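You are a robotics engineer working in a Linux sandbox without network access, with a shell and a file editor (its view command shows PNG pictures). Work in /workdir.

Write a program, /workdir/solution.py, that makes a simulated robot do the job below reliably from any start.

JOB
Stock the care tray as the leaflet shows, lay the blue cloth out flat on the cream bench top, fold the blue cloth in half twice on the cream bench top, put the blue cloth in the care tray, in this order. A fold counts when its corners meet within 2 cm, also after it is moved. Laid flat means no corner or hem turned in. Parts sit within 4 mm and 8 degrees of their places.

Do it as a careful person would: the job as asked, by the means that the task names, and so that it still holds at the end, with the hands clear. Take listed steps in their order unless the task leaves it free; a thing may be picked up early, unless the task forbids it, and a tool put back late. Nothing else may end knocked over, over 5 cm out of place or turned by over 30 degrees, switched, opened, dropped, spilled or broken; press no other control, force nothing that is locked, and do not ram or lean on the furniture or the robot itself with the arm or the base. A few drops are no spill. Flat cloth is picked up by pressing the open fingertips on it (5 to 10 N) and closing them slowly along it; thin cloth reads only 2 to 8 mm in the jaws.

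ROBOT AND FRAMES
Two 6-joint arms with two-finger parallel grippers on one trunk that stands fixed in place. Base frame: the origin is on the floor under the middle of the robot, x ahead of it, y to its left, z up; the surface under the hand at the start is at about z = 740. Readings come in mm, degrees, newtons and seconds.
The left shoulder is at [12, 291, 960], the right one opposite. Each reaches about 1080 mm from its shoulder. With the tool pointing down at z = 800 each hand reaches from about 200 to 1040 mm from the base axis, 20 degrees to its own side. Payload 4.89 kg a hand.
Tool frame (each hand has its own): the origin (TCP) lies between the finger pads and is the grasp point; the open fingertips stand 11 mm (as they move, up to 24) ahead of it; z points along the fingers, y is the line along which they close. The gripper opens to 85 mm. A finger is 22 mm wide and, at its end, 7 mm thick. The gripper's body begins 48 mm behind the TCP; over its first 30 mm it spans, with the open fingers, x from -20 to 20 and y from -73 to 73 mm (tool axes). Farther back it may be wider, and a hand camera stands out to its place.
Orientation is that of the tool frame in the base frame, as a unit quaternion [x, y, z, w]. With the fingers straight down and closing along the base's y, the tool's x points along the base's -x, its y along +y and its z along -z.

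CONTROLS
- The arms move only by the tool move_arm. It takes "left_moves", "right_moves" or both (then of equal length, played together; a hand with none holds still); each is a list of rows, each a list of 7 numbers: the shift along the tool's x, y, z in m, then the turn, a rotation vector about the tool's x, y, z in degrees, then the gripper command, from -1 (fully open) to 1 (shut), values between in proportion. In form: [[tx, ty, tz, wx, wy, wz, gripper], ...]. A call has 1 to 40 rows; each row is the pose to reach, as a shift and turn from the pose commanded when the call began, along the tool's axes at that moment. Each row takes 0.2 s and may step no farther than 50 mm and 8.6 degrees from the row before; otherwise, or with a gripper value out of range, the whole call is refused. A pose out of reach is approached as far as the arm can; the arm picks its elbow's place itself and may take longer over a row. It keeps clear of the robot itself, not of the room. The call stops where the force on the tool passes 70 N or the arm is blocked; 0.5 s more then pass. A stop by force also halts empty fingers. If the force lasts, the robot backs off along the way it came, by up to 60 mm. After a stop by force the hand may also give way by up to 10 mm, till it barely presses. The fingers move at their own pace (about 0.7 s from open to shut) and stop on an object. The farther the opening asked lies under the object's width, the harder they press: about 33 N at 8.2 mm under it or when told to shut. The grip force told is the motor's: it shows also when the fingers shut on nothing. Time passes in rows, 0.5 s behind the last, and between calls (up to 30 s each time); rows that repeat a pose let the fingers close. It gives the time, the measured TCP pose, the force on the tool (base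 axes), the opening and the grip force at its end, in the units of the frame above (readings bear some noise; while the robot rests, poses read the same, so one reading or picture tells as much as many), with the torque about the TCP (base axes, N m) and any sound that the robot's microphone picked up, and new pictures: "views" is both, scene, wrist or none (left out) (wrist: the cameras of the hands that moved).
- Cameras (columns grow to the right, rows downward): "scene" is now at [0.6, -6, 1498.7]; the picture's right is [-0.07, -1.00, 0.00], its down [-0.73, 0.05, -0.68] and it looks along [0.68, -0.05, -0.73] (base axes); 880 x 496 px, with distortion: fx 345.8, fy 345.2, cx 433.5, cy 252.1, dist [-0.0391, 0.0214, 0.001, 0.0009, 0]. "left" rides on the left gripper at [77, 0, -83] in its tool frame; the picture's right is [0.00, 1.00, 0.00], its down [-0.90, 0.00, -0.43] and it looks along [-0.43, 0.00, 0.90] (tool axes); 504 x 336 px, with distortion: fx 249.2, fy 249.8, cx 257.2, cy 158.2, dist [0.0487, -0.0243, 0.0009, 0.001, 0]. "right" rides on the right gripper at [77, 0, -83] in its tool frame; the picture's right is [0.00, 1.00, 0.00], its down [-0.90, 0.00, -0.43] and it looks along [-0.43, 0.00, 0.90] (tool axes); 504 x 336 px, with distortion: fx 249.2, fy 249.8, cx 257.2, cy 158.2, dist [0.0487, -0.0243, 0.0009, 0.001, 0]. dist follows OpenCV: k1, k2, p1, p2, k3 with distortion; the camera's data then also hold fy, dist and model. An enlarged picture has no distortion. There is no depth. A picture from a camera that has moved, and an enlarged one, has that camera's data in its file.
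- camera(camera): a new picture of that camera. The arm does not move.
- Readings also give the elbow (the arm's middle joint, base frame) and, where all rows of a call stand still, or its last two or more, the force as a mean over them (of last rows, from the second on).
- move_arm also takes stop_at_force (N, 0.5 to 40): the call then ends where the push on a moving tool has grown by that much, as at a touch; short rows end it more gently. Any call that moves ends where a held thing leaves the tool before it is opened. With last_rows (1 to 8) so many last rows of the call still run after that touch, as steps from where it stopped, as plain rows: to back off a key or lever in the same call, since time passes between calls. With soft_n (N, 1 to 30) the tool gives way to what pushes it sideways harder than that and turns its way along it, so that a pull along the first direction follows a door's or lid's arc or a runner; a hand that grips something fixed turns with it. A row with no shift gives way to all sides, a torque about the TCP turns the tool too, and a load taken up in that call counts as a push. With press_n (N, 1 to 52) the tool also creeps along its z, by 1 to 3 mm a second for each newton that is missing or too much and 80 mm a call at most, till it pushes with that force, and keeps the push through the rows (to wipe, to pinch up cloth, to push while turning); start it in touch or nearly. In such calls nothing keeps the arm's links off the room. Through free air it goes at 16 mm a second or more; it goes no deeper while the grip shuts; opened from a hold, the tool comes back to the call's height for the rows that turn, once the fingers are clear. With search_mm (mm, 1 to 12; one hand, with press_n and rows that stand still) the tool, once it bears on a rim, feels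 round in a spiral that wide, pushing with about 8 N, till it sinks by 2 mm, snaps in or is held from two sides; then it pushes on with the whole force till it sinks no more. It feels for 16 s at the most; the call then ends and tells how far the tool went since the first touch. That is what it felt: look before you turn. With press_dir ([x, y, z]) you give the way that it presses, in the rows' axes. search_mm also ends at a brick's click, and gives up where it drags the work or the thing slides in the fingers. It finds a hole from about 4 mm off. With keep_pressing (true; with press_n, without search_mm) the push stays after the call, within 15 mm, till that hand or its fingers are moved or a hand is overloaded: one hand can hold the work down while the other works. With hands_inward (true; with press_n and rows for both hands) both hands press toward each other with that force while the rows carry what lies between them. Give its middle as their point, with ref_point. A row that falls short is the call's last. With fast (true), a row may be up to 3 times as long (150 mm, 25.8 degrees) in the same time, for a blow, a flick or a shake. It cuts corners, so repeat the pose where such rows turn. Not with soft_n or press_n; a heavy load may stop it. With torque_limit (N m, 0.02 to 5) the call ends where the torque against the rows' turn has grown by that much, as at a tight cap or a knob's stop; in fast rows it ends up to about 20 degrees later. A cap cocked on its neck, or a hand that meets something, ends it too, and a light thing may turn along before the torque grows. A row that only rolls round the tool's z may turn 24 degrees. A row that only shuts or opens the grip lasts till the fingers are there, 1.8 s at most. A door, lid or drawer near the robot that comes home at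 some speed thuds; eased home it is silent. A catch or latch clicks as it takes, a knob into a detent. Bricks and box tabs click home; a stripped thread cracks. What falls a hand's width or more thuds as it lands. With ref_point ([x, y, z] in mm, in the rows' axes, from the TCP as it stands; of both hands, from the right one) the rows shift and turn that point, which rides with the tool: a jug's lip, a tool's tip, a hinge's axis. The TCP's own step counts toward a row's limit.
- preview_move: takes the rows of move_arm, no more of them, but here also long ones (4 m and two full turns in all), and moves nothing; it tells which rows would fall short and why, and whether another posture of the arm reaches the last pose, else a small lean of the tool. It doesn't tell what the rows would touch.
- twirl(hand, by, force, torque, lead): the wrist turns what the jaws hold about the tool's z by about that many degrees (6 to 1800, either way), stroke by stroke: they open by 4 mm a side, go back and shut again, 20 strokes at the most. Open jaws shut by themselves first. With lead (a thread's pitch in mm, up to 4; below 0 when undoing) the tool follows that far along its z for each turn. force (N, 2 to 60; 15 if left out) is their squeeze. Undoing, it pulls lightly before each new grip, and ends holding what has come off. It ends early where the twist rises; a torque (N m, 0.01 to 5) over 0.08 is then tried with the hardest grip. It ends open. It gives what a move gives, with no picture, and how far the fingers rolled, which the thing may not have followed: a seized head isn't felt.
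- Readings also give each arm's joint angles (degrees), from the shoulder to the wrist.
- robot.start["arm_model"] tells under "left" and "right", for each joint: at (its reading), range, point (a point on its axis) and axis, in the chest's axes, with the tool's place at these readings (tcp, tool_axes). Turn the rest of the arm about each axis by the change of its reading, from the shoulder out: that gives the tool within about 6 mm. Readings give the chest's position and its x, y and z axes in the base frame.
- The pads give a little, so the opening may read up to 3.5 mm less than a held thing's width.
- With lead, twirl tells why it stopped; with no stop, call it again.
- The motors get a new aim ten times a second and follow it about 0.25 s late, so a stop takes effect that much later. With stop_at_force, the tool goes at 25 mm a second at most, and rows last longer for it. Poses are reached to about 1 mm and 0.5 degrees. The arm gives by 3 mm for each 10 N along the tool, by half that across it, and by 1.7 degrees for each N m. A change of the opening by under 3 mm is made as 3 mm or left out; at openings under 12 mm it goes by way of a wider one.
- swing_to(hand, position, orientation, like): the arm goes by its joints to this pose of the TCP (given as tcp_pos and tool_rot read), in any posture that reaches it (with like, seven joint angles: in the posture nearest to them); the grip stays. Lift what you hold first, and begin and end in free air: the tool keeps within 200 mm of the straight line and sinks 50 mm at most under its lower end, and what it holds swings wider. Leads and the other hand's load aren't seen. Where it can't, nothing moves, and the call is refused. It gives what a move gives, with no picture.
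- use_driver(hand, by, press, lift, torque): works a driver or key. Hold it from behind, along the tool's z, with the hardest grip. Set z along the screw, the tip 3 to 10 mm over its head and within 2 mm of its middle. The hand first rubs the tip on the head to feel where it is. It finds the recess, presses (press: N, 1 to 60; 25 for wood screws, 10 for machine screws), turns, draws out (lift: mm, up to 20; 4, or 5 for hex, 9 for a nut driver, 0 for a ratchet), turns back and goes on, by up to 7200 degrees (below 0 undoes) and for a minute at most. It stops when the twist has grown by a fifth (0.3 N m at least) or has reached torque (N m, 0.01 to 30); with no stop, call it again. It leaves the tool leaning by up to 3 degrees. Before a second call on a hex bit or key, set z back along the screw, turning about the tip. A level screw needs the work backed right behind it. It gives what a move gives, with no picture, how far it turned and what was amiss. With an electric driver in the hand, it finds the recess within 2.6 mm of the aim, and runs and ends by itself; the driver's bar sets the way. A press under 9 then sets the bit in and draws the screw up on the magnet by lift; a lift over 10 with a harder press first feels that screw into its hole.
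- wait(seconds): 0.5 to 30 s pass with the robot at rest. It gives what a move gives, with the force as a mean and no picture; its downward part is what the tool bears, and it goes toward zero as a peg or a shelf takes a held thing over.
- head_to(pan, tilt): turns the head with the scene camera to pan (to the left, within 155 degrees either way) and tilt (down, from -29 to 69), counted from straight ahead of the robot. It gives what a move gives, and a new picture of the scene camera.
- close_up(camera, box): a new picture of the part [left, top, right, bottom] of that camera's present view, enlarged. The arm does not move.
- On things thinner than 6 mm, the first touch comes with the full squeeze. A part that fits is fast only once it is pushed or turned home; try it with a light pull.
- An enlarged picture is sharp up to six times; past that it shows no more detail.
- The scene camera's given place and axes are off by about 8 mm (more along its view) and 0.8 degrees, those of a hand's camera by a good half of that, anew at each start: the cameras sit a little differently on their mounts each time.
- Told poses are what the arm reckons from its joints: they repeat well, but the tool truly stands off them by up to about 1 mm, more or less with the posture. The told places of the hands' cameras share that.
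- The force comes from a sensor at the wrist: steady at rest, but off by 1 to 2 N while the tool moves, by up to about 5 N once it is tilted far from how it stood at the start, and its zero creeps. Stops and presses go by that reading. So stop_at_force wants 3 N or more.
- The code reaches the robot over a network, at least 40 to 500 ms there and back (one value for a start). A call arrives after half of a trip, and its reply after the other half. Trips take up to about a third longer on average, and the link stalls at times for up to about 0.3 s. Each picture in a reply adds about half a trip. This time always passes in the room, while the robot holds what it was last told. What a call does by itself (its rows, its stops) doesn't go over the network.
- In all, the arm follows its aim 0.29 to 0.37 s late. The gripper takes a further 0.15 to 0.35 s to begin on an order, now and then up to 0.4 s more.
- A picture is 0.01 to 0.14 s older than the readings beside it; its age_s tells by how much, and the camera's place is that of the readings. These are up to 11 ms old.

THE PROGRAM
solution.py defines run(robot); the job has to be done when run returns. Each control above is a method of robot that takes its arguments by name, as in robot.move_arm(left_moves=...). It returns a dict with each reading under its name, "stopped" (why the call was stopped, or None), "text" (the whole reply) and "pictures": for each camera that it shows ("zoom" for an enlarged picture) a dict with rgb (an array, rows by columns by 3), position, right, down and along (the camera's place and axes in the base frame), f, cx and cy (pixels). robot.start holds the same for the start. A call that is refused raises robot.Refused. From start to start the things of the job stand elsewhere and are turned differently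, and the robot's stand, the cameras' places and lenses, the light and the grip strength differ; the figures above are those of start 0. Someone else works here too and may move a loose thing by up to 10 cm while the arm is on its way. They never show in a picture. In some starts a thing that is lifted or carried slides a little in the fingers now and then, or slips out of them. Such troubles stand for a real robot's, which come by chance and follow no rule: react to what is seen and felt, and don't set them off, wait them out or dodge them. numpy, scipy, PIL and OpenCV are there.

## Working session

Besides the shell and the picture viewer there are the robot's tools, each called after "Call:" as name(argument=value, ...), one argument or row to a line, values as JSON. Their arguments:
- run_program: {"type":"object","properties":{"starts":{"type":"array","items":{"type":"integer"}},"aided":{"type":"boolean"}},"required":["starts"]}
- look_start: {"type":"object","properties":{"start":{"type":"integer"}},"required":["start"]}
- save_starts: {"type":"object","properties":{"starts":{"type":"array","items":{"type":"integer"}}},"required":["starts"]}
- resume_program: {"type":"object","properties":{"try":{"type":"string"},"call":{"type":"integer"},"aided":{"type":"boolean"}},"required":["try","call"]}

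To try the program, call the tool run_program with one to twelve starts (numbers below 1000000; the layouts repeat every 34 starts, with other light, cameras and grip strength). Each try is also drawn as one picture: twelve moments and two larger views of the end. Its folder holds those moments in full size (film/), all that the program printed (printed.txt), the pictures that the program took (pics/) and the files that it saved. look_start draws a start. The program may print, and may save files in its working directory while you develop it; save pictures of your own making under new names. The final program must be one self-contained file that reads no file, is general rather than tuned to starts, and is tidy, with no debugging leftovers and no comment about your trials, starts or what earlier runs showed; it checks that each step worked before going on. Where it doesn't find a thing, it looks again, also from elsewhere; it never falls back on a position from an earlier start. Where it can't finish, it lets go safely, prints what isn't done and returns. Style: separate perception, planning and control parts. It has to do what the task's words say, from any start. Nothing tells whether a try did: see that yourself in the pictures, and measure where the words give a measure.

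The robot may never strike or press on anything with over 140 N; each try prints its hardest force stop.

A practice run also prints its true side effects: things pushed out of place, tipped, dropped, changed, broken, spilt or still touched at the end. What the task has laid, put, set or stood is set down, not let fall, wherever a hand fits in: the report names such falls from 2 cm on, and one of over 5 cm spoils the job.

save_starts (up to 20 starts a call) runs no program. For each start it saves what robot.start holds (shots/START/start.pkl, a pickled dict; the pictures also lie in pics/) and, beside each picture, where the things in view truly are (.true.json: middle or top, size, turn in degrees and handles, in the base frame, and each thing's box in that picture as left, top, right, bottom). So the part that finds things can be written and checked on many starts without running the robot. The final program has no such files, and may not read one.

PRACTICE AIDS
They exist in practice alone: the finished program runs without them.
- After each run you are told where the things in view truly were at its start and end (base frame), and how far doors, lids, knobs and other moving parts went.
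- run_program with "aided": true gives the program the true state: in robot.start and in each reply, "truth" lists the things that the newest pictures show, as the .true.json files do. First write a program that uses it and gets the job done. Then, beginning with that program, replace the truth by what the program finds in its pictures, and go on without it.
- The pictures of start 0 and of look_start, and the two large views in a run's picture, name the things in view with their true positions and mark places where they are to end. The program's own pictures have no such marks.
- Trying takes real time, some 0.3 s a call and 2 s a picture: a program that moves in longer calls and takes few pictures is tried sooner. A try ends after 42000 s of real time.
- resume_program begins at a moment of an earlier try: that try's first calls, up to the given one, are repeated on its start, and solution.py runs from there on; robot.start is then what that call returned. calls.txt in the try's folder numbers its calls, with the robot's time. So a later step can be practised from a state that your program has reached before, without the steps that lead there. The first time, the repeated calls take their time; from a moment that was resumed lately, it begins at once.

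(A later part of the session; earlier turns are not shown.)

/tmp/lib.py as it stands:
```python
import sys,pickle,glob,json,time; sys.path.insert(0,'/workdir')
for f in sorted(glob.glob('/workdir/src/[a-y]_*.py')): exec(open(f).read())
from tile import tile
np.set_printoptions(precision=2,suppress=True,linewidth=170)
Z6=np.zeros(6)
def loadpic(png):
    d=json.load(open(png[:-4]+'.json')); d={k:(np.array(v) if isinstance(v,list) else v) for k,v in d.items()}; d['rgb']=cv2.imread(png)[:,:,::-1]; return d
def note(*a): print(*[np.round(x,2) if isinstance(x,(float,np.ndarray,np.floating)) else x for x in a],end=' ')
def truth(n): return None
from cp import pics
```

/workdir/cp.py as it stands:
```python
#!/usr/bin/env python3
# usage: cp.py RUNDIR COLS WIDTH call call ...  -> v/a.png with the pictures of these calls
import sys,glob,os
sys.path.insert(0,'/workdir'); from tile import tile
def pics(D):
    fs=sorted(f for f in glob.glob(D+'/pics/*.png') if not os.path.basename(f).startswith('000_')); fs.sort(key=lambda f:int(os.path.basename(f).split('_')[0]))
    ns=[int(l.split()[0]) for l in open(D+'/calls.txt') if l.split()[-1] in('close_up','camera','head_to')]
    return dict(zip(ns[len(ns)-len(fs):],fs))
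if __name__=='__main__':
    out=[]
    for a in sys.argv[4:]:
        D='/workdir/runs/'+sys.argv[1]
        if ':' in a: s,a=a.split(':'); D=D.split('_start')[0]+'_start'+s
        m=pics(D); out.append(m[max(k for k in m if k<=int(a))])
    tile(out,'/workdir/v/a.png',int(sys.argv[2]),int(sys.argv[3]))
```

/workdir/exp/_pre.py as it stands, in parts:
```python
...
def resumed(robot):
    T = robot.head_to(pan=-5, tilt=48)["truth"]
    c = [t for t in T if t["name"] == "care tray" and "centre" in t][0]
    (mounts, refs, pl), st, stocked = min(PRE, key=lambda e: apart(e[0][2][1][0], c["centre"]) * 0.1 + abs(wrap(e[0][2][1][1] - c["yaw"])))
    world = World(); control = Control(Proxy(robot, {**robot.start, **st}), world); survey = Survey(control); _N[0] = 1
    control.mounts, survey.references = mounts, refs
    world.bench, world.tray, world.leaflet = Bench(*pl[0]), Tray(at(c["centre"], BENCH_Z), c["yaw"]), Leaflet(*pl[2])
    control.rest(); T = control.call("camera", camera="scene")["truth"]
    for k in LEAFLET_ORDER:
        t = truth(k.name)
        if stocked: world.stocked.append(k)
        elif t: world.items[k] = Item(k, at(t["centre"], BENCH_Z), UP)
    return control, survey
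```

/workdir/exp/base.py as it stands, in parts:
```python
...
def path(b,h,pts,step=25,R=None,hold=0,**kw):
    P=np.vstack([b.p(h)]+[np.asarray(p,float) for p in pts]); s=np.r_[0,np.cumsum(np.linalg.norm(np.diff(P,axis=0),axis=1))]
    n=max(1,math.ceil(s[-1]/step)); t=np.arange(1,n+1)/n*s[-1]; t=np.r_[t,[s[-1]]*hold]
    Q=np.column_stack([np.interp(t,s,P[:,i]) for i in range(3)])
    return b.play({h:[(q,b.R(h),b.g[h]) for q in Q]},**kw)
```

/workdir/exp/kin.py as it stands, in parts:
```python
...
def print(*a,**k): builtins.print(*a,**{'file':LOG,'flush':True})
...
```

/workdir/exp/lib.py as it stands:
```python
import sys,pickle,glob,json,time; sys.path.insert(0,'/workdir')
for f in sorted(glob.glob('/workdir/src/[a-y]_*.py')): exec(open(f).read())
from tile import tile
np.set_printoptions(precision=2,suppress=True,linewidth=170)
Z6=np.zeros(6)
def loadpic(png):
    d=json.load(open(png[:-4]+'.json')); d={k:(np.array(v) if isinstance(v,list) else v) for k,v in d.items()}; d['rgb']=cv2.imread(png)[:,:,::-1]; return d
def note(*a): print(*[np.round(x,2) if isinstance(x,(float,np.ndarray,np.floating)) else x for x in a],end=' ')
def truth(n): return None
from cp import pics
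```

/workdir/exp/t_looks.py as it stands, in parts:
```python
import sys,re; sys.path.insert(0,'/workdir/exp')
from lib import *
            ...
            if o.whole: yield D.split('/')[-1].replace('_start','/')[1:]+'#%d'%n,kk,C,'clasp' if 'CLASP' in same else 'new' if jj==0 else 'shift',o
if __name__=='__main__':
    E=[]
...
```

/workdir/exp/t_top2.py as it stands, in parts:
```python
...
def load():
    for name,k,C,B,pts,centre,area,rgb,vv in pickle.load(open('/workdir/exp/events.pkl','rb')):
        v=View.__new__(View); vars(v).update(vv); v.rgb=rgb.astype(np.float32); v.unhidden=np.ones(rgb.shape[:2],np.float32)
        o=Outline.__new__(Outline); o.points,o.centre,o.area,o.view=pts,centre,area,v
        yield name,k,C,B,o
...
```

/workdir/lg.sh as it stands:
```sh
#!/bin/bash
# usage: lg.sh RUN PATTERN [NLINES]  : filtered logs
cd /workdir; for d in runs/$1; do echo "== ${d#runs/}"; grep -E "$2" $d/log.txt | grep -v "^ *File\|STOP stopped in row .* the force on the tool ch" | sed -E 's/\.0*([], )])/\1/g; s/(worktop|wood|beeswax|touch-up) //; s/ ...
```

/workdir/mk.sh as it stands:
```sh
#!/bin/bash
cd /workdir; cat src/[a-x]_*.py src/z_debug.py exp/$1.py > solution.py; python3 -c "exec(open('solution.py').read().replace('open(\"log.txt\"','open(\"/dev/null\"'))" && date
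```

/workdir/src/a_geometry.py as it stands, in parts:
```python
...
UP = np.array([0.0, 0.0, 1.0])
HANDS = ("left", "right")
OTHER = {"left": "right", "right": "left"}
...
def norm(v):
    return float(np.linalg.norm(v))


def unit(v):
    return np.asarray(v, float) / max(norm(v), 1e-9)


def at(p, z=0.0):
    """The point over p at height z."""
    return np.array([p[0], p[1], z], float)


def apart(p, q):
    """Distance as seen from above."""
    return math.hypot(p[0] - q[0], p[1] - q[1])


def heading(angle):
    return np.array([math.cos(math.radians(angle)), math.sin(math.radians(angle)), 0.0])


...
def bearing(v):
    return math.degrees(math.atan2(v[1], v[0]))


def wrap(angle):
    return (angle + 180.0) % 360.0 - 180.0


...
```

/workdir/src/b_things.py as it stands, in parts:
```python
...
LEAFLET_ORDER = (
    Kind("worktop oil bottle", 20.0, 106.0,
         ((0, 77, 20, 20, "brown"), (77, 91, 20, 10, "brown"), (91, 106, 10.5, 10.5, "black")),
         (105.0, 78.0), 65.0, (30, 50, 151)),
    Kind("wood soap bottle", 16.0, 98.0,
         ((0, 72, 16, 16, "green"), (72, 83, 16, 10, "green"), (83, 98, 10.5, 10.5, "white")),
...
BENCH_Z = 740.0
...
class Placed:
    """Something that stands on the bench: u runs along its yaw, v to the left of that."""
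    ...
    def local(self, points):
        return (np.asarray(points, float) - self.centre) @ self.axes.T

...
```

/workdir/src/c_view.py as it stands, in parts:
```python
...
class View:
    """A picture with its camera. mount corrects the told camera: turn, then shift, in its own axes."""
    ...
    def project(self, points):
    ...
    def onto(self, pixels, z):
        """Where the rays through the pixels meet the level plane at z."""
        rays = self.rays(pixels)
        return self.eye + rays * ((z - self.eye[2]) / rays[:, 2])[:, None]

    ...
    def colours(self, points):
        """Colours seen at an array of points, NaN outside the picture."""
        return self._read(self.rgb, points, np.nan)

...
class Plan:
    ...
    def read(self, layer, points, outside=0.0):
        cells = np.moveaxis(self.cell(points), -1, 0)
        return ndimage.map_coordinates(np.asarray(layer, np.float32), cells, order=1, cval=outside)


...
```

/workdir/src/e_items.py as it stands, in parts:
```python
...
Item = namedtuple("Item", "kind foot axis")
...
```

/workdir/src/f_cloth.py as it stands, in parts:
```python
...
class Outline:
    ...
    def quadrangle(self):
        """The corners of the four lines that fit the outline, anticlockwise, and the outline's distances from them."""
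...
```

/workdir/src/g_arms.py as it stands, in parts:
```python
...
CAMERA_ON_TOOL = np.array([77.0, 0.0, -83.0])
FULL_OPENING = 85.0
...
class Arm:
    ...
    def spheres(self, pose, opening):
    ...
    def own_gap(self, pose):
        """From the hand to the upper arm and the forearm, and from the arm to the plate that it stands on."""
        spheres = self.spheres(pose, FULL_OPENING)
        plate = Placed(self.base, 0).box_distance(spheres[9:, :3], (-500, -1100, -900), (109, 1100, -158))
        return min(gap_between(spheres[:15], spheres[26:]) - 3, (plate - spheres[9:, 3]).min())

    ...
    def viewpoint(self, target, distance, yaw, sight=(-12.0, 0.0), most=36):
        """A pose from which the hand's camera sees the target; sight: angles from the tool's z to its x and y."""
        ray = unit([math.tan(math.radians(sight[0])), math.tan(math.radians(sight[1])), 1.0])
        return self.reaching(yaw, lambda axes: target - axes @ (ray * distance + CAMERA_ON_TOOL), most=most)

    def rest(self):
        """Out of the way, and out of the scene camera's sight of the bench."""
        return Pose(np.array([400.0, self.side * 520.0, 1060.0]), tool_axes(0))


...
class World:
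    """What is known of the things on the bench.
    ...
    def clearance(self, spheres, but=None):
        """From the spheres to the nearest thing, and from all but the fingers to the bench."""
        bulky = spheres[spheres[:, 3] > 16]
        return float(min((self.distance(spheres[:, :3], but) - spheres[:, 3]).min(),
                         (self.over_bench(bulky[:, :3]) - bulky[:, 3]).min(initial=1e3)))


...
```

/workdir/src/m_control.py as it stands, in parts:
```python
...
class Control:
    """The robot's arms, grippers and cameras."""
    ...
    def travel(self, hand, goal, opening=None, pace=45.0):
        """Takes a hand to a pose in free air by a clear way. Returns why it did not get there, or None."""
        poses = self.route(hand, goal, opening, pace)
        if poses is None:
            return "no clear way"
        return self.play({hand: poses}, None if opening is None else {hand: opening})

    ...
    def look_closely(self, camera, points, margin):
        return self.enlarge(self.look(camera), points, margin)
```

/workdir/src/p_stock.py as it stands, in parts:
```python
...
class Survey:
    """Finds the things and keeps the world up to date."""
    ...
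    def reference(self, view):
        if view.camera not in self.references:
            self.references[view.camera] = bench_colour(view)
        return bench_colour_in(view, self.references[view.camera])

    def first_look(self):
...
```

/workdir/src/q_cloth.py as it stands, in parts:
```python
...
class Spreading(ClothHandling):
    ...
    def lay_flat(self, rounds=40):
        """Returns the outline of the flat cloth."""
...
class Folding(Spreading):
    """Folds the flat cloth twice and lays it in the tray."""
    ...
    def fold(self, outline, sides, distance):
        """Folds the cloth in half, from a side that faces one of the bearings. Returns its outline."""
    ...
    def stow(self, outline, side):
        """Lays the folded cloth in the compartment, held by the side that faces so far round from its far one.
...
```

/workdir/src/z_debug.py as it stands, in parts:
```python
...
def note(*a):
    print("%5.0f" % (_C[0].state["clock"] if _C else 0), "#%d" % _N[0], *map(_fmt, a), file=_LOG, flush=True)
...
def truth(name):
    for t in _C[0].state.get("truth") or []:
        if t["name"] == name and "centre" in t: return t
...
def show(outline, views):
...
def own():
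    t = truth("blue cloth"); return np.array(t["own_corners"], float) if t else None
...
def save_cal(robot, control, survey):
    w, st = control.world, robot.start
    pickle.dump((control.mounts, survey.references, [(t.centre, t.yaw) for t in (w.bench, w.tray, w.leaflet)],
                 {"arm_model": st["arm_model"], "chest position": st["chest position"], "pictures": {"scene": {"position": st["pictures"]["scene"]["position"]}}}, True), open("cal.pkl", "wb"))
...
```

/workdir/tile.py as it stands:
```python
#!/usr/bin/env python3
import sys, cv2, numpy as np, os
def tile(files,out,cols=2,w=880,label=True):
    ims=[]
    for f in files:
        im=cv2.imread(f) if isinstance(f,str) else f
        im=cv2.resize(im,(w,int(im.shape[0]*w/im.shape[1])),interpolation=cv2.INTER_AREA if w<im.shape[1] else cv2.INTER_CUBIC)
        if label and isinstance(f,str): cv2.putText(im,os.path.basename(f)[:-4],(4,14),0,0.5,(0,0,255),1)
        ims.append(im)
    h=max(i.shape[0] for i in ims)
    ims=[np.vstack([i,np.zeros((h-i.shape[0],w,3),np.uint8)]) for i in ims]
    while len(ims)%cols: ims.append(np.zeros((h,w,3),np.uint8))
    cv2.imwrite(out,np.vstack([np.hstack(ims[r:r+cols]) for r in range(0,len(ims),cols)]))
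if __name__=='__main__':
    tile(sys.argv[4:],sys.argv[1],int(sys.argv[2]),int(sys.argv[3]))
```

View /workdir/v/a.png

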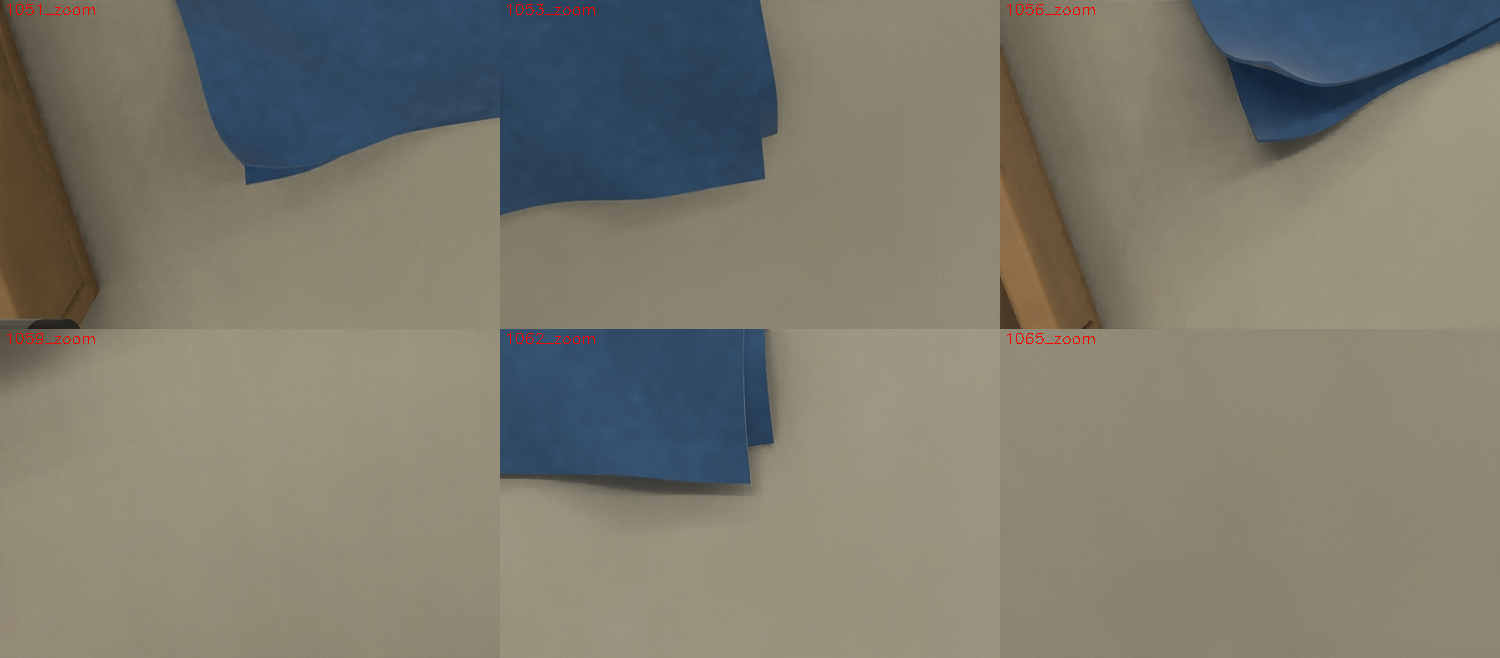

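```bash
cd /workdir && sed -n 1,122p src/g_arms.py; sed -n 165,235p src/g_arms.py; cat src/m_control.py | sed -n 1,112p
```

```text
# ======================================================================================
# Planning
# ======================================================================================

CAMERA_ON_TOOL = np.array([77.0, 0.0, -83.0])
FULL_OPENING = 85.0


def fingertip_lead(opening):
    """How far the fingertips stand ahead of the TCP."""
    return 24.0 - 13.0 * (opening / FULL_OPENING) ** 2.3


def hand_spheres(opening):
    """Fingers, gripper body and camera as spheres (x, y, z, radius) in the tool's frame."""
    half, tip = opening / 2, fingertip_lead(opening)
    spheres = [(0, 0, z, 39) for z in (-95, -130, -165)] + [(0, 0, -70, 24), (45, 0, -100, 17), (77, 0, -90, 25)]
    spheres += [(-36, 0, z, 17) for z in (-85, -115)]
    for side in (-1, 1):
        spheres += [(x, side * (half + 4), z, 5) for x in (-6, 6) for z in (tip - 5, tip - 15)]
        spheres += [(0, side * (half + 10), tip - 30, 12), (0, side * (half + 14), tip - 48, 16),
                    (0, side * (38 + half * 0.38), -62, 20)]
    return np.array(spheres, float)


class Arm:
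    """Reach and bulk of one arm, with its elbow up."""
    UPPER, FORE, OFFSET, WRIST, TOOL = 425.0, 392.0, 134.0, 100.0, 242.0
    CLOSEST, ROLL, NOD, SWING = 205.0, 171.0, 169.0, 70.0

    def __init__(self, hand, start):
        self.hand, self.side = hand, 1.0 if hand == "left" else -1.0
        self.base = np.array(start["chest position"], float) + start["arm_model"][hand]["point"][0]

    def facing(self, pose):
        """Bearing of the plane in which the arm bends."""
        reach = pose.p - self.TOOL * pose.R[:, 2] - self.base
        return bearing(reach) + self.side * math.degrees(math.asin(self.OFFSET / max(apart(reach, (0, 0)), 135.0)))

    def _wrist(self, pose):
        outward = heading(self.facing(pose))
        normal = np.array([-outward[1], outward[0], 0.0])
        link = unit(cross(pose.R[:, 2], normal))
        centre = pose.p - self.TOOL * pose.R[:, 2]
        knuckle = centre - self.WRIST * link - self.base
        return outward, -self.side * normal, link, centre, knuckle @ outward, knuckle[2]

    def _bend(self, out, up):
        """How far the upper arm and the forearm rise over the level, in radians."""
        stretch = min(max(math.hypot(out, up), 40.0), self.UPPER + self.FORE - 1e-6)
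        return tuple(math.atan2(up, out) + way * math.acos((near ** 2 + stretch ** 2 - far ** 2) / (2 * near * stretch))
                     for way, near, far in ((1, self.UPPER, self.FORE), (-1, self.FORE, self.UPPER)))

    def slack(self, pose):
        """Room left to the ends of the arm's range, in mm; negative out of reach."""
        outward, inward, link, centre, out, up = self._wrist(pose)
        stretch = math.hypot(out, up)
        roll = math.degrees(math.acos(min(max(-link @ pose.R[:, 0], -1.0), 1.0)))
        nod = math.degrees(math.atan2(link[2], link @ outward) - self._bend(out, up)[1])
        swing = math.degrees(math.asin(min(abs(pose.R[:, 2] @ inward), 1.0)))
        return min(self.UPPER + self.FORE - stretch, stretch - self.CLOSEST, apart(centre, self.base) - 180.0,
                   5.0 * min(self.ROLL - roll, self.NOD - nod, self.SWING - swing))

    def spheres(self, pose, opening):
        outward, inward, link, centre, out, up = self._wrist(pose)
        rise = self._bend(out, up)[0]
        elbow = self.base + self.UPPER * (math.cos(rise) * outward + math.sin(rise) * UP)
        end = self.base + out * outward + up * UP
        knuckle = centre - self.WRIST * link
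        links = ((self.base + 152 * inward, elbow + 152 * inward, 6, 65), (elbow + 160 * inward, elbow, 3, (92, 62, 62)),
                 (elbow, end, 8, 46), (end - 15 * inward, knuckle, 4, 44), (knuckle - 15 * link, centre, 3, 44),
                 (centre - 15 * pose.R[:, 2], centre + 50 * pose.R[:, 2], 2, 44))
        parts = [np.column_stack([first + np.outer(np.arange(count) / (count - 1), last - first), np.full(count, radius)])
                 for first, last, count, radius in links]
        hand = hand_spheres(opening)
        hand[:, :3] = pose.p + hand[:, :3] @ pose.R.T
        return np.vstack(parts + [hand])

    def own_gap(self, pose):
        """From the hand to the upper arm and the forearm, and from the arm to the plate that it stands on."""
        spheres = self.spheres(pose, FULL_OPENING)
        plate = Placed(self.base, 0).box_distance(spheres[9:, :3], (-500, -1100, -900), (109, 1100, -158))
        return min(gap_between(spheres[:15], spheres[26:]) - 3, (plate - spheres[9:, 3]).min())

    def _lean_and_yaw(self, pose):
        axis = cross(-UP, pose.R[:, 2])
        lean = unit(axis) * math.degrees(math.atan2(norm(axis), -pose.R[2, 2]))
        facing = self.facing(pose)
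        return lean, facing + wrap(yaw_of(rotation(-lean) @ pose.R) - facing)

    def steps_between(self, first, last, pace):
        (lean, yaw), (last_lean, last_yaw) = self._lean_and_yaw(first), self._lean_and_yaw(last)
        turn = math.hypot(norm(last_lean - lean), last_yaw - yaw)
        return max(1, math.ceil(norm(last.p - first.p) / pace), math.ceil(turn / 7.5))

    def between(self, first, last, count):
        """count poses up to the last one, rolling the way round that the wrist allows."""
        (lean, yaw), (last_lean, last_yaw) = self._lean_and_yaw(first), self._lean_and_yaw(last)
        return [Pose(first.p + t * (last.p - first.p),
                     rotation(lean + t * (last_lean - lean)) @ tool_axes(yaw + t * (last_yaw - yaw)))
                for t in np.arange(1, count + 1) / count]

    def reaching(self, yaw, place, slack=15.0, most=36):
        """The pose with this yaw that leans outward no more than it has to; place gives the TCP for the axes."""
        upright = tool_axes(yaw)
        outward = bearing(place(upright) - self.base)
        for lean in range(0, most + 1, 3):
            axes = leaned(upright, outward, lean)
            pose = Pose(place(axes), axes)
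            if self.slack(pose) >= slack:
                return pose
        return None

    def viewpoint(self, target, distance, yaw, sight=(-12.0, 0.0), most=36):
        """A pose from which the hand's camera sees the target; sight: angles from the tool's z to its x and y."""
        ray = unit([math.tan(math.radians(sight[0])), math.tan(math.radians(sight[1])), 1.0])
        return self.reaching(yaw, lambda axes: target - axes @ (ray * distance + CAMERA_ON_TOOL), most=most)

    def rest(self):
        """Out of the way, and out of the scene camera's sight of the bench."""
        return seated + [item for kind, item in self.items.items() if kind not in self.stocked]

    def distance(self, points, but=None):
        """From the points to the nearest thing, leaving out the item of one kind."""
        distances = [thing.distance(points) for thing in (self.tray, self.leaflet) if thing]
        distances += [item_distance(item, points) for item in self.standing() if item.kind is not but]
        if self.heap is not None:
            distances.append(np.linalg.norm(points[..., None, :] - self.heap, axis=-1).min(-1) - 35)
        return np.min(distances, 0) if distances else np.full(points.shape[:-1], 1e3)

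    def resting_places(self, plan, kind, in_tray=False, gap=-8.0):
        """The places of the plan where an item could be, with this gap to other things."""
        points = plan.points.reshape(-1, 3)
        points = points[self.bench.inset(points) > 0]
        heights = self.tray.support(points)
        points = (points + heights[:, None] * UP)[(heights == 0) | in_tray]
        return points[self.distance(points + UP * kind.radius, kind) > kind.radius + gap]

    def seats_for(self, kind):
        """The bottoms of the empty holes that an item could have dropped into."""
        return np.array([self.tray.hole(hole, Tray.FLOOR) for hole in self.empty_holes() if hole.radius >= kind.radius])

    def roomy_places(self, near, kind):
        """Places on the bench with room all round, the nearest first."""
        points = self.resting_places(Plan.around(near, 500, BENCH_Z, 50.0), kind)
        points = points[(self.distance(points + UP * 20, kind) > 85) & (self.bench.inset(points) > 70)]
        return sorted(points, key=lambda point: apart(point, near))

    def over_bench(self, points):
        return self.bench.distance(points) if self.bench else points[:, 2] - BENCH_Z

    def clearance(self, spheres, but=None):
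        """From the spheres to the nearest thing, and from all but the fingers to the bench."""
        bulky = spheres[spheres[:, 3] > 16]
        return float(min((self.distance(spheres[:, :3], but) - spheres[:, 3]).min(),
                         (self.over_bench(bulky[:, :3]) - bulky[:, 3]).min(initial=1e3)))


def plan_route(arm, world, start, goal, opening, others, load=None, pace=45.0):
    """Poses from start to goal that keep clear of things and of the other arm, as low and direct as may be.

    load: the held item, in the tool's frame."""
    def room(pose):
        """Round the arm, and round its load."""
        spheres, spare = arm.spheres(pose, opening), 1e3
        if load:
            carried = item_spheres(Item(load.kind, pose.p + pose.R @ load.foot, pose.R @ load.axis))
            spare = (world.distance(carried[:, :3], load.kind) - carried[:, 3]).min()
        return np.array([min(world.clearance(spheres, load and load.kind), gap_between(spheres, others) - 15), spare])

    def needed(pose, growth):
        """No more room than the ends have, but for what it grows by with the distance from them."""
        return np.min([(20, 8)] + [spare + growth * apart(pose.p, end) for end, spare in ends], 0)

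    ends = [(pose.p, room(pose) - 2) for pose in (start, goal)]
    low = max(start.p[2], goal.p[2])
    detours = [[]]
    for pull in (0.0, 0.12, 0.3):
        for z in (low, low + 30, low + 70, low + 130):
            detours.append([Pose(at(pose.p + pull * (arm.base - pose.p), z), pose.R) for pose in (start, goal)])
    detours.append([Pose(start.p + UP * 40, start.R), arm.rest(), Pose(goal.p + UP * 40, goal.R)])
    for growth, detour in itertools.product((0.25, 0.0), detours):
        stations, poses = [start] + detour + [goal], []
        for first, last in zip(stations, stations[1:]):
            if norm(last.p - first.p) > 0.01 or last is goal or not np.allclose(first.R, last.R):
                poses += arm.between(first, last, arm.steps_between(first, last, pace))
        halfway = [Pose((a.p + b.p) / 2, b.R) for a, b in zip([start] + poses, poses)]
        if (all(arm.slack(pose) > 1 for pose in poses)
                and all((room(pose) >= needed(pose, growth)).all() for pose in poses + halfway)):
            return poses
    return None


# ======================================================================================
# Control
# ======================================================================================

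class Control:
    """The robot's arms, grippers and cameras."""

    def __init__(self, robot, world):
        self.robot, self.world, self.state = robot, world, dict(robot.start)
        self.arms = {hand: Arm(hand, robot.start) for hand in HANDS}
        self.asked = {hand: min(self.opening(hand), FULL_OPENING) for hand in HANDS}
        self.loads = dict.fromkeys(HANDS)
        self.mounts = {camera: np.zeros(6) for camera in ("scene", *HANDS)}

    def call(self, control, **arguments):
        reply = getattr(self.robot, control)(**arguments)
        self.state.update(reply)
        return reply

    def pose(self, hand):
        return Pose(np.array(self.state[hand + "_tcp_pos"], float),
                    Rotation.from_quat(self.state[hand + "_tool_rot"]).as_matrix())

    def opening(self, hand):
        return float(self.state[hand + "_opening"])

    def force(self, hand):
        return np.array(self.state[hand + "_ft_force"], float)

    def carried(self, hand):
        load, pose = self.loads[hand], self.pose(hand)
        return Item(load.kind, pose.p + pose.R @ load.foot, pose.R @ load.axis)

    def spheres(self, hand):
        return self.arms[hand].spheres(self.pose(hand), self.opening(hand))

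    def _rows(self, hand, poses, openings):
        """Rows count from the commanded pose, which lies off the measured one by what the arm gives."""
        now, force = self.pose(hand), self.force(hand)
        give = (now.R.T @ force) * (0.15, 0.15, 0.3) if norm(force) > 3 else np.zeros(3)
        return [[*((now.R.T @ (pose.p - now.p) + give) / 1000).tolist(), *rotation_vector(now.R.T @ pose.R).tolist(),
                 1 - 2 * min(max(float(opening), 0.0), FULL_OPENING) / FULL_OPENING]
                for pose, opening in zip(poses, openings)]

    def play(self, paths, openings=None, **options):
        """Plays equally long lists of poses, by hand. Returns why the move stopped early, or None."""
        count = len(next(iter(paths.values())))
        openings = {hand: np.broadcast_to((openings or self.asked).get(hand, self.asked[hand]), count)
                    for hand in paths}
        for first in range(0, count, 40):
            part = slice(first, first + 40)
            reply = self.call("move_arm", **options, **{hand + "_moves": self._rows(hand, path[part], openings[hand][part])
                                                        for hand, path in paths.items()})
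            self.asked.update({hand: float(openings[hand][part][-1]) for hand in paths})
            if reply["stopped"]:
                return reply["stopped"]
            if not options and any(norm(self.pose(hand).p - path[part][-1].p) > 12 for hand, path in paths.items()):
                return "fell short"
        return None

    def move(self, stations, pace=45.0, openings=None, **options):
        """Moves the hands in step along straight lines through their stations."""
        paths = {hand: [self.pose(hand)] for hand in stations}
        for goals in zip(*stations.values()):
            count = max(self.arms[hand].steps_between(paths[hand][-1], goal, pace) for hand, goal in zip(stations, goals))
            for hand, goal in zip(stations, goals):
                paths[hand] += self.arms[hand].between(paths[hand][-1], goal, count)
        return self.play({hand: path[1:] for hand, path in paths.items()}, openings, **options)

    def lift(self, hands, height, pace=30.0):
        """Straight up, or as far as the arms reach."""
        goals = {}
        for hand in hands:
            now = self.pose(hand)
            poses = [Pose(now.p + UP * height * share, now.R) for share in (1.0, 0.75, 0.5, 0.25)]
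            goals[hand] = [next((pose for pose in poses if self.arms[hand].slack(pose) > 2), now)]
        return self.move(goals, pace)

    def grip(self, hands, opening, **options):
        return self.play({hand: [self.pose(hand)] for hand in hands}, dict.fromkeys(hands, opening), **options)

    def route(self, hand, goal, opening=None, pace=45.0):
        width = max(self.opening(hand), opening or 0.0)
        return plan_route(self.arms[hand], self.world, self.pose(hand), goal, width, self.spheres(OTHER[hand]),
                          self.loads[hand], pace)

    def travel(self, hand, goal, opening=None, pace=45.0):
        """Takes a hand to a pose in free air by a clear way. Returns why it did not get there, or None."""
        poses = self.route(hand, goal, opening, pace)
        if poses is None:
            return "no clear way"
        return self.play({hand: poses}, None if opening is None else {hand: opening})

    def rest(self, hands=HANDS):
        for hand in sorted(hands, key=lambda hand: -self.pose(hand).p[2]):
            goal, now = self.arms[hand].rest(), self.pose(hand)
            if norm(now.p - goal.p) > 10:
                self.travel(hand, goal)

    def _view(self, picture, camera):
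        return View(picture, camera, self.mounts[camera]).hide(np.vstack([self.spheres(hand) for hand in HANDS]))

    def turn_head(self, target):
        sight = np.asarray(target, float) - self.robot.start["pictures"]["scene"]["position"]
        reply = self.call("head_to", pan=bearing(sight), tilt=math.degrees(math.atan2(-sight[2], apart(sight, (0, 0)))))
        return self._view(reply["pictures"]["scene"], "scene")

    def look(self, camera):
        return self._view(self.call("camera", camera=camera)["pictures"][camera], camera)
```

```bash
cd /workdir && grep -n "def cheapest" -A10 src/i_cloth_plans.py; grep -n "def first_look" -A28 src/p_stock.py; cat >> src/j_fold_plans.py <<'E'


def plan_peering(arms, world, tip, outward):
    """Hands and poses for a close look at a corner from a little beyond it, where the layers' edges show. The best first."""
    options, wanted = [], unit(UP + 0.33 * heading(outward))
    for hand, turn, *sight in itertools.product(HANDS, range(-120, 121, 30), (-24, -8), (-18, 0, 18)):
        arm = arms[hand]
        pose = arm.viewpoint(tip, 250, bearing(tip - arm.base) + turn, sight)
        if pose and world.clearance(arm.spheres(pose, FULL_OPENING)) > 20 and arm.own_gap(pose) > 10:
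            ray = unit(pose.p + pose.R @ CAMERA_ON_TOOL - tip)
            options.append((norm(ray - wanted) + abs(turn) / 900 + apart(tip, arm.base) / 1500, hand, pose))
    return [option[1:] for option in sorted(options, key=lambda option: option[0])]
E
cat > exp/c1.py <<'E'
_rng = np.random.default_rng()
_drift = corner_drift; _ERR = [np.zeros(3)]
def corner_drift(*a): return _drift(*a) + _ERR[0] + np.array([_rng.uniform(-5, 5), 0, 0])
_PK = [0]
def peer(f, o, way, k, z=2):
    control = f.control; Q = o.quadrangle()[0]; Q = np.roll(Q, -np.argmax(Q @ heading(way)), 0)
    outward = bearing(unit(Q[0] - Q[1]) + unit(Q[0] - Q[3])); tip = at(Q[0], BENCH_Z + z); mid = tip - 15 * heading(outward)
    t0 = time.process_time(); opts = plan_peering(f.arms, f.world, mid, outward); t0 = time.process_time() - t0
    for hand, pose in opts[:4]:
        control.rest([OTHER[hand]])
        if not control.travel(hand, pose, FULL_OPENING):
            v = control.look_closely(hand, mid, 42)
            _PK[0] += 1; note("PEER", k, hand, Placed(mid, outward).local(v.eye), t0)
            pickle.dump((k, tip, outward, own(), f.survey.reference(v), v.rgb.astype(np.uint8), {a: b for a, b in vars(v).items() if a not in ("rgb", "unhidden", "told")}), open("peer_%02d.pkl" % _PK[0], "wb"))
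            return
    note("NOPEER")
def run(robot):
  try:
    world = World(); control = Control(robot, world); survey = Survey(control); f = Folding(control, survey)
    survey.first_look(); save_cal(robot, control, survey)
    o, ahead = f.lay_flat(), world.bench.yaw
    _ERR[0] = np.array([_rng.uniform(-16, 8), _rng.uniform(-14, 14), 0])
    o = f.fold(o, [ahead + 150, ahead + 210], 480)
    for s in (45, -45): peer(f, o, ahead + s, 1)
    _ERR[0] = np.array([_rng.uniform(-10, 6), _rng.uniform(-10, 10), 0])
    o = f.fold(o, [ahead + 90, ahead - 90], 400); peer(f, o, ahead + wrap(f.turned) / 2, 2)
    o, tips = f.stow(o, f.turned); peer(f, o, tips, 3, 8)
  except Exception: print(traceback.format_exc()[-200:])
E
./mk.sh c1
```

```text
69:def cheapest(arms, world, options):
70-    """Of the options, each a cost and stations, the best one that the hands can begin and go through. Or None."""
71-    return next((option for option in sorted(options, key=lambda option: option[0])
72-                 if clear_start(arms, world, option[1]) and clear_way(arms, world, option[1])), None)
73-
74-
75-def laying(arms, world, holds, ends, toward, profile):
76-    """Stations that lift held cloth and lay it down, moving toward a bearing. None if there is no way.
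77-
78-    holds: the hands' present poses; ends: the last places of their fingertips, with their axes there."""
79-    stations, back, top = {}, heading(toward + 180), profile[0][1]
19:    def first_look(self):
20-        control, world = self.control, self.world
21-        control.rest()
22-        world.bench = find_bench(control.turn_head((720, 0, BENCH_Z)))
23-        view = control.turn_head(world.bench.point(250, -100))
24-        world.leaflet = find_leaflet(view, world.bench, self.reference(view))
25-        self.find_tray()
26-        self.calibrate()
27-        view = control.look("scene")
28-        world.bench = find_bench(view)
29-        world.leaflet = find_leaflet(view, world.bench, self.reference(view))
30-
31-    def find_tray(self):
32-        """From the head, and from other angles of the head if it is not seen at once."""
33-        control, world = self.control, self.world
34-        for aside in (None, -300, 300):
35-            view = control.look("scene") if aside is None else control.turn_head(world.bench.point(250, aside))
36-            rough = spot_tray(view, world.bench, self.reference(view))
37-            if rough is None:
38-                continue
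39-            close = control.enlarge(view, rough.centre, 200)
40-            if not world.empty_holes():
41-                yaw = rough.yaw if abs(wrap(rough.yaw - world.tray.yaw)) < 90 else rough.yaw + 180
42-                world.tray = Tray(rough.centre, yaw)
43-                return
44-            score, tray = max((match_holes(close, Tray(rough.centre, rough.yaw + turn), world.empty_holes(), 25, 7)
45-                               for turn in (0, 180)), key=lambda match: match[0])
46-            if score > 0.3:
47-                world.tray = fit_tray([close], [tray], world.empty_holes(), control.mounts)[0]
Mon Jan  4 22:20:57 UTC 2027
```

```bash
cd /workdir && python3 - <<'E'
s=open('exp/c1.py').read()
s=s.replace("    o, ahead = f.lay_flat()","""    for k in LEAFLET_ORDER:
        if truth(k.name): world.items[k] = Item(k, at(truth(k.name)["centre"], BENCH_Z), UP)
    o, ahead = f.lay_flat()""")
open('exp/c1.py','w').write(s)
E
./mk.sh c1
```

```text
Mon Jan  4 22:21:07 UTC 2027
```

Call:
run_program(
  starts=[112,113],
  aided=true,
)

```text
start 112: the program ran to its end; ended at 2525 s after 1212 calls; force stops 0; side effects: none; picture: runs/093_start112/film.png
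truly, at the start (base frame, mm): care tray middle [647.0, -115.0, 760.0], turned -86.0 degrees; worktop oil bottle middle [798.0, -370.0, 793.0], turned -179.0 degrees; wood soap bottle middle [849.0, -128.0, 789.0], turned 134.0 degrees; beeswax jar middle [635.0, -391.0, 766.0], turned -161.0 degrees; touch-up stick middle [869.0, -188.0, 775.0], turned -147.0 degrees; touch-up pen middle [809.0, -35.0, 776.0], turned -96.0 degrees; blue cloth middle [681.0, 215.0, 757.0], its own corners [[636.0, 325.0, 741.0], [649.0, 232.0, 746.0], [786.0, 138.0, 741.0], [610.0, 160.0, 741.0]], 25% lying open; cream bench top top [880.0, 50.0, 740.0], turned -90.0 degrees; care tray top [644.0, -70.0, 746.0], turned -86.0 degrees
truly, at the end (base frame, mm): care tray middle [647.0, -115.0, 760.0], turned -86.0 degrees; worktop oil bottle middle [798.0, -370.0, 793.0], turned -179.0 degrees; wood soap bottle middle [849.0, -128.0, 789.0], turned 134.0 degrees; beeswax jar middle [635.0, -391.0, 766.0], turned -161.0 degrees; touch-up stick middle [869.0, -188.0, 775.0], turned -147.0 degrees; touch-up pen middle [792.0, -29.0, 747.0], turned -77.0 degrees; blue cloth middle [641.0, -65.0, 750.0], its own corners [[590.0, -150.0, 749.0], [610.0, -110.0, 748.0], [578.0, -146.0, 754.0], [584.0, -143.0, 760.0]], 26% lying open; cream bench top top [880.0, 50.0, 740.0], turned -90.0 degrees; care tray top [644.0, -70.0, 746.0], turned -86.0 degrees

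start 113: the program ran to its end; ended at 536 s after 296 calls; force stops 0; side effects: none; picture: runs/093_start113/film.png
truly, at the start (base frame, mm): care tray middle [659.0, -94.0, 760.0], turned -96.0 degrees; worktop oil bottle middle [834.0, -221.0, 793.0], turned -55.0 degrees; wood soap bottle middle [807.0, -334.0, 789.0], turned -137.0 degrees; beeswax jar middle [538.0, -399.0, 766.0], turned 176.0 degrees; touch-up stick middle [729.0, -362.0, 775.0], turned -84.0 degrees; touch-up pen middle [827.0, -47.0, 776.0], turned -66.0 degrees; blue cloth middle [629.0, 257.0, 757.0], its own corners [[615.0, 381.0, 741.0], [617.0, 282.0, 741.0], [711.0, 143.0, 741.0], [670.0, 287.0, 743.0]], 24% lying open; cream bench top top [880.0, 100.0, 740.0], turned -90.0 degrees; care tray top [663.0, -48.0, 746.0], turned -96.0 degrees
truly, at the end (base frame, mm): care tray middle [659.0, -94.0, 760.0], turned -96.0 degrees; worktop oil bottle middle [834.0, -221.0, 793.0], turned -55.0 degrees; wood soap bottle middle [807.0, -334.0, 789.0], turned -137.0 degrees; beeswax jar middle [538.0, -399.0, 766.0], turned 176.0 degrees; touch-up stick middle [729.0, -362.0, 775.0], turned -84.0 degrees; touch-up pen middle [848.0, -69.0, 747.0], turned 162.0 degrees; blue cloth middle [667.0, -33.0, 754.0], its own corners [[592.0, -116.0, 748.0], [686.0, 18.0, 761.0], [693.0, 26.0, 747.0], [585.0, -111.0, 749.0]], 26% lying open; cream bench top top [880.0, 100.0, 740.0], turned -90.0 degrees; care tray top [663.0, -48.0, 746.0], turned -96.0 degrees; care kit leaflet middle [1006.0, -108.0, 873.0], turned -88.0 degrees
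```

```bash
cd /workdir; W=150 ./lg.sh '093*' 'PEER|GAP (fold|stow)|NOWAY|SHORT'; cat > exp/t_peer.py <<'E'
import sys,re; sys.path.insert(0,'/workdir/exp')
from lib import *
def peers(globs):
    for g in globs:
      for f in sorted(glob.glob('/workdir/runs/%s/peer_*.pkl'%g)):
        k,tip,outward,C,ref,rgb,vv=pickle.load(open(f,'rb'))
        v=View.__new__(View); vars(v).update(vv); v.rgb=rgb.astype(np.float32); v.unhidden=np.ones(rgb.shape[:2],np.float32)
        if C is None: continue
        C=C[np.argsort(np.linalg.norm(C-tip,axis=1))[:2 if k==1 else 4]]
        D=C[:,None]-C[None]
        yield f.split('_start')[1].split('/')[0]+'.'+f[-6:-4].lstrip('0'),k,tip,outward,C,ref,v,np.linalg.norm(D[...,:2],axis=2).max(),np.linalg.norm(D,axis=2).max()
def patch(v,tip,outward,step=0.25):
    g=np.arange(-42,14,step); F=Placed(tip,outward-45)
    return F,tip+g[:,None,None]*F.axes[0]+g[None,:,None]*F.axes[1]
def drawn(name,tip,outward,C,v,marks=()):
    F,P=patch(v,tip,outward); im=np.nan_to_num(v.colours(P)); m=np.median(im[:100,:100,2])
    im=np.ascontiguousarray(((im/m-0.2)*210).clip(0,255).astype(np.uint8)[...,::-1])
    px=lambda p:tuple(int((x+42)*4) for x in F.local(p)[1::-1])
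    for c in C: cv2.circle(im,px(v.onto(v.project(c),tip[2])[0]),2,(0,0,255),-1)
    for c in marks: cv2.circle(im,px(c),4,(0,255,0),1)
    cv2.putText(im,name,(3,16),0,0.55,(0,255,255),1); return im
def sheet(out,cols=7):
    while len(out)%cols: out.append(out[0]*0)
    cv2.imwrite('/workdir/v/a.png',np.vstack([np.hstack(out[i:i+cols]) for i in range(0,len(out),cols)]))
if __name__=='__main__':
    sheet([drawn('%s k%d %d/%d'%(name,k,g2,g3),tip,outward,C,v) for name,k,tip,outward,C,ref,v,g2,g3 in peers(sys.argv[2:])],int(sys.argv[1]))
E
python3 exp/t_peer.py 4 '093*'
```

```text
== 093_start112
2294 #1102 GAP fold ((45 [34,28,9]) (16 [-13,-2,9])) sil [292,143,296,145] [295,141,303,132] 6.03
2298 #1105 PEER 1 left [86.9,4.1,234.5] 0.08
2304 #1108 PEER 1 left [77.2,-3.7,233.7] 0.06
2408 #1158 GAP fold 48 [1,0,2,3] [[37,-25,3],[29,-37,10],[31,-33,14]] sil [147,148,151,150] [144,156,148,148] 9.18
2413 #1161 PEER 2 left [77.3,-5.9,233.7] 0.06
2521 #1209 GAP stow 49 [1,0,2,3] [[-20,-40,1],[-32,-36,6],[-26,-33,12]] sil [146,151,149,156] [143,148,143,154] 3.31
2521 #1209 GAP stow spread 15.2 229.1 -125.9
2524 #1212 PEER 3 right [78,16.2,234.5] 0.06
== 093_start113
348 #192 GAP fold ((27 [19,-19,5]) (15 [1,-15,3])) sil [303,145,303,139] [292,141,304,139] 12.0
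351 #195 PEER 1 left [83.5,11.3,243.2] 0.08
356 #198 PEER 1 left [82.4,-1.6,244.8] 0.07
439 #245 GAP fold 168 [2,0,3,1] [[-17,-15,2],[-22,-19,2],[-127,109,15]] sil [151,149,151,151] [144,144,152,138] 8.44
443 #248 PEER 2 left [82.5,12.5,243.3] 0.07
532 #293 GAP stow ((18 [-7,-8,14]) (9 [-7,5,1])) sil [150,146,145,156] [134,146,132,149] 7.36
532 #293 GAP stow spread 11.4 219.3 -167.4
536 #296 PEER 3 right [84.5,-10.9,239.4] 0.07
```

View /workdir/v/a.png

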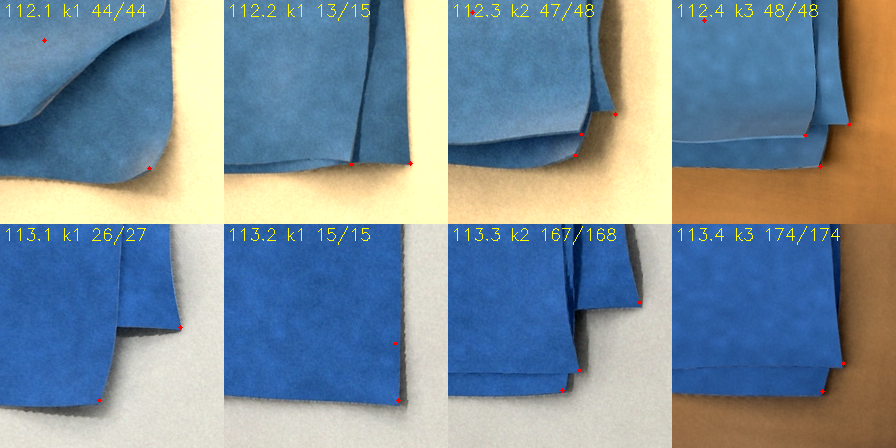

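```bash
cd /workdir && W=100 ./lg.sh '093_start112' 'FACT|SMOOTH|SCRAPE|TRAIL|SPREAD|FLAT|LOST|site|NOHOVER' 400 | sed -E 's/ #[0-9]+//; s/(SPREAD|TRAIL).*/\1/; s/SMOOTH [-0-9.]+ (\([0-9 ]*\)).*/SM\1/; s/FACT //; s/sides //; s/ skew [-0-9.]+ blunt//' | cut -d' ' -f2- | paste -sd'|' | cut -c1-6000; ls runs/093_start112/cl_*.png | wc -l
```

```text
093_start112|site [734.7,296.6,740] -37.8|TRAIL|TRAIL|SPREAD|SPREAD|0.85 0.82 [235,288,253,281] [2,22,-5,-3]|SM(1 2)|0.85 0.82 [233,284,256,285] [1,22,10,-2]|SM(1 2)|0.84 0.82 [232,283,254,285] [1,23,8,-2]|SM(0 3)|0.87 0.85 [234,286,261,288] [1,23,4,-1]|SM(1 2)|0.86 0.84 [236,280,257,287] [1,26,5,-1]|SCRAPE 26.1 (182.7 194.7 170.7 158.7) (True True)|0.85 0.84 [255,288,231,280] [4,-1,1,23]|0.99 0.97 [288,288,269,277] [-0,-2,1,18]|SM(2 3)|1 0.97 [288,289,276,277] [-1,-2,0,20]|SM(0 3)|1.01 0.98 [289,291,275,276] [2,0,-0,20]|SM(2 1)|1.01 0.99 [289,291,277,283] [1,-0,1,14]|SM(1 0)|1.02 1 [287,289,285,290] [1,-1,1,10]|SCRAPE 9.81 (182.7 194.7 170.7 158.7) (True True)|1.02 0.99 [287,290,285,288] [1,-1,1,10]|0.88 0.86 [248,290,270,276] [6,-1,1,-5]|1.02 0.98 [288,290,284,286] [1,-1,1,12]|SM(2 1)|1.01 0.99 [289,292,279,285] [1,-1,3,10]|SM(0 3)|1.02 1 [291,290,282,288] [1,-0,2,10]|SM(2 3)|1.02 0.99 [288,288,285,288] [1,-1,2,10]|SM(1 0)|1.02 0.99 [290,289,285,288] [1,-0,1,9]|SPREAD|0.98 0.95 [269,284,286,280] [1,-3,1,11]|SM(0 3)|1.01 0.99 [286,290,282,286] [3,-2,1,12]|SM(2 1)|1.01 0.99 [283,291,284,288] [2,-1,2,10]|SM(2 3)|1.01 0.97 [284,290,285,286] [3,-1,2,11]|SM(1 0)|1.01 0.99 [284,289,287,289] [2,-1,1,10]|SCRAPE 9.68 (182.7 194.7 170.7 158.7) (True True)|1.01 0.99 [287,289,287,287] [2,-1,2,10]|0.87 0.87 [249,290,266,274] [5,-1,2,5]|1.01 0.98 [286,289,284,285] [2,-1,2,13]|SM(2 1)|1.01 0.99 [283,292,286,290] [2,-1,3,9]|SM(0 3)|1.02 0.98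 [288,291,283,289] [2,-1,2,10]|SM(2 3)|1.02 1 [287,291,285,286] [2,-2,2,10]|SM(1 0)|1.02 0.99 [287,290,287,289] [3,-1,1,9]|SCRAPE 9.27 (182.7 194.7 170.7 158.7) (True True)|1.01 0.99 [286,291,286,287] [2,-1,1,10]|0.87 0.86 [249,290,270,273] [4,-1,2,-4]|1.01 0.98 [287,290,285,286] [2,-1,2,12]|SM(2 1)|1.02 1 [283,292,285,290] [2,-0,3,9]|SM(0 3)|1.01 0.98 [287,291,282,289] [2,-1,2,9]|SM(2 3)|1.02 1 [286,291,285,288] [2,-1,3,10]|SM(1 0)|1.02 1 [286,291,287,288] [2,-1,1,9]|SPREAD|0.95 0.92 [286,274,271,289] [2,-2,-5,10]|SM(2 1)|1 0.98 [285,288,288,289] [2,-2,-2,10]|SM(3 0)|1.01 0.98 [288,290,285,287] [2,-0,-2,11]|SM(1 0)|1.01 0.99 [289,288,288,289] [2,1,-2,10]|SM(2 3)|1.01 0.98 [288,289,286,287] [2,-0,-1,10]|SCRAPE 10.5 (182.7 194.7 170.7 158.7) (True True)|1.01 0.98 [289,288,289,286] [2,-0,-2,10]|0.87 0.85 [250,288,272,274] [6,1,-1,-4]|1.01 0.98 [288,288,287,285] [2,-0,-1,13]|SM(1 0)|1.01 0.98 [289,288,288,289] [2,2,-1,10]|SM(2 3)|1.01 0.99 [288,291,288,287] [2,1,-2,10]|SM(0 3)|1.01 0.98 [288,291,285,288] [2,0,-2,10]|SM(2 1)|1.01 1 [286,291,286,289] [1,0,-2,10]|SCRAPE 9.57 (182.7 194.7 170.7 158.7) (True True)|1.01 0.98 [289,290,288,289] [2,1,-1,9]|0.87 0.86 [247,289,271,276] [6,1,-1,-4]|1.01 0.98 [288,289,287,286] [1,1,-1,12]|SM(1 0)|1.01 0.98 [288,289,288,288] [2,1,-2,9]|SM(2 3)|1.01 0.98 [288,291,287,288] [2,1,-2,11]|SM(2 1)|1.01 0.98 [288,290,286,289] [2,0,-1,10]|SM(0 3)|1.01 0.99 [289,291,286,288] [2,1,-1,10]|SPREAD|0.94 0.92 [291,276,266,284] [2,1,-3,6]|SM(2 1)|1 0.98 [286,292,288,287] [2,-0,-1,9]|SM(3 0)|1 0.97 [289,290,284,286] [2,1,-0,10]|SM(1 0)|1.01 0.99 [288,288,289,292] [2,2,-0,7]|SM(2 3)|1.01 0.98 [288,291,288,288] [2,1,-1,9]|SCRAPE 8.54 (182.7 194.7 170.7 158.7) (True True)|1 0.98 [288,289,288,286] [2,1,-1,7]|0.87 0.85 [249,290,271,276] [6,2,-0,-5]|1.01 0.97 [288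,289,290,287] [2,0,-0,10]|SM(1 0)|1.01 0.98 [289,288,290,289] [1,1,-0,8]|SM(2 3)|1.01 0.99 [289,292,288,287] [1,2,-1,9]|SM(2 1)|1.01 0.99 [289,291,286,290] [2,1,-0,9]|SM(0 3)|1.01 1 [289,291,286,290] [1,1,-0,8]|SCRAPE 8.17 (182.7 194.7 170.7 158.7) (True True)|1.01 0.99 [289,289,290,289] [1,1,-0,8]|0.87 0.86 [247,289,272,277] [5,1,-0,-3]|1.01 0.98 [289,289,291,289] [1,1,-1,9]|SM(2 3)|1.01 0.99 [289,291,288,290] [2,2,-0,8]|SM(1 0)|1.01 0.98 [289,289,291,290] [1,1,-1,8]|SM(0 3)|1.01 0.99 [288,291,287,290] [1,1,-0,8]|SM(2 1)|1.01 0.98 [287,292,288,290] [2,1,-0,7]|FLAT|1.01 1 [289,289,291,288] [2,1,-0,8]|0.99 0.98 [286,289,294,285] [5,1,-0,6]
89
```

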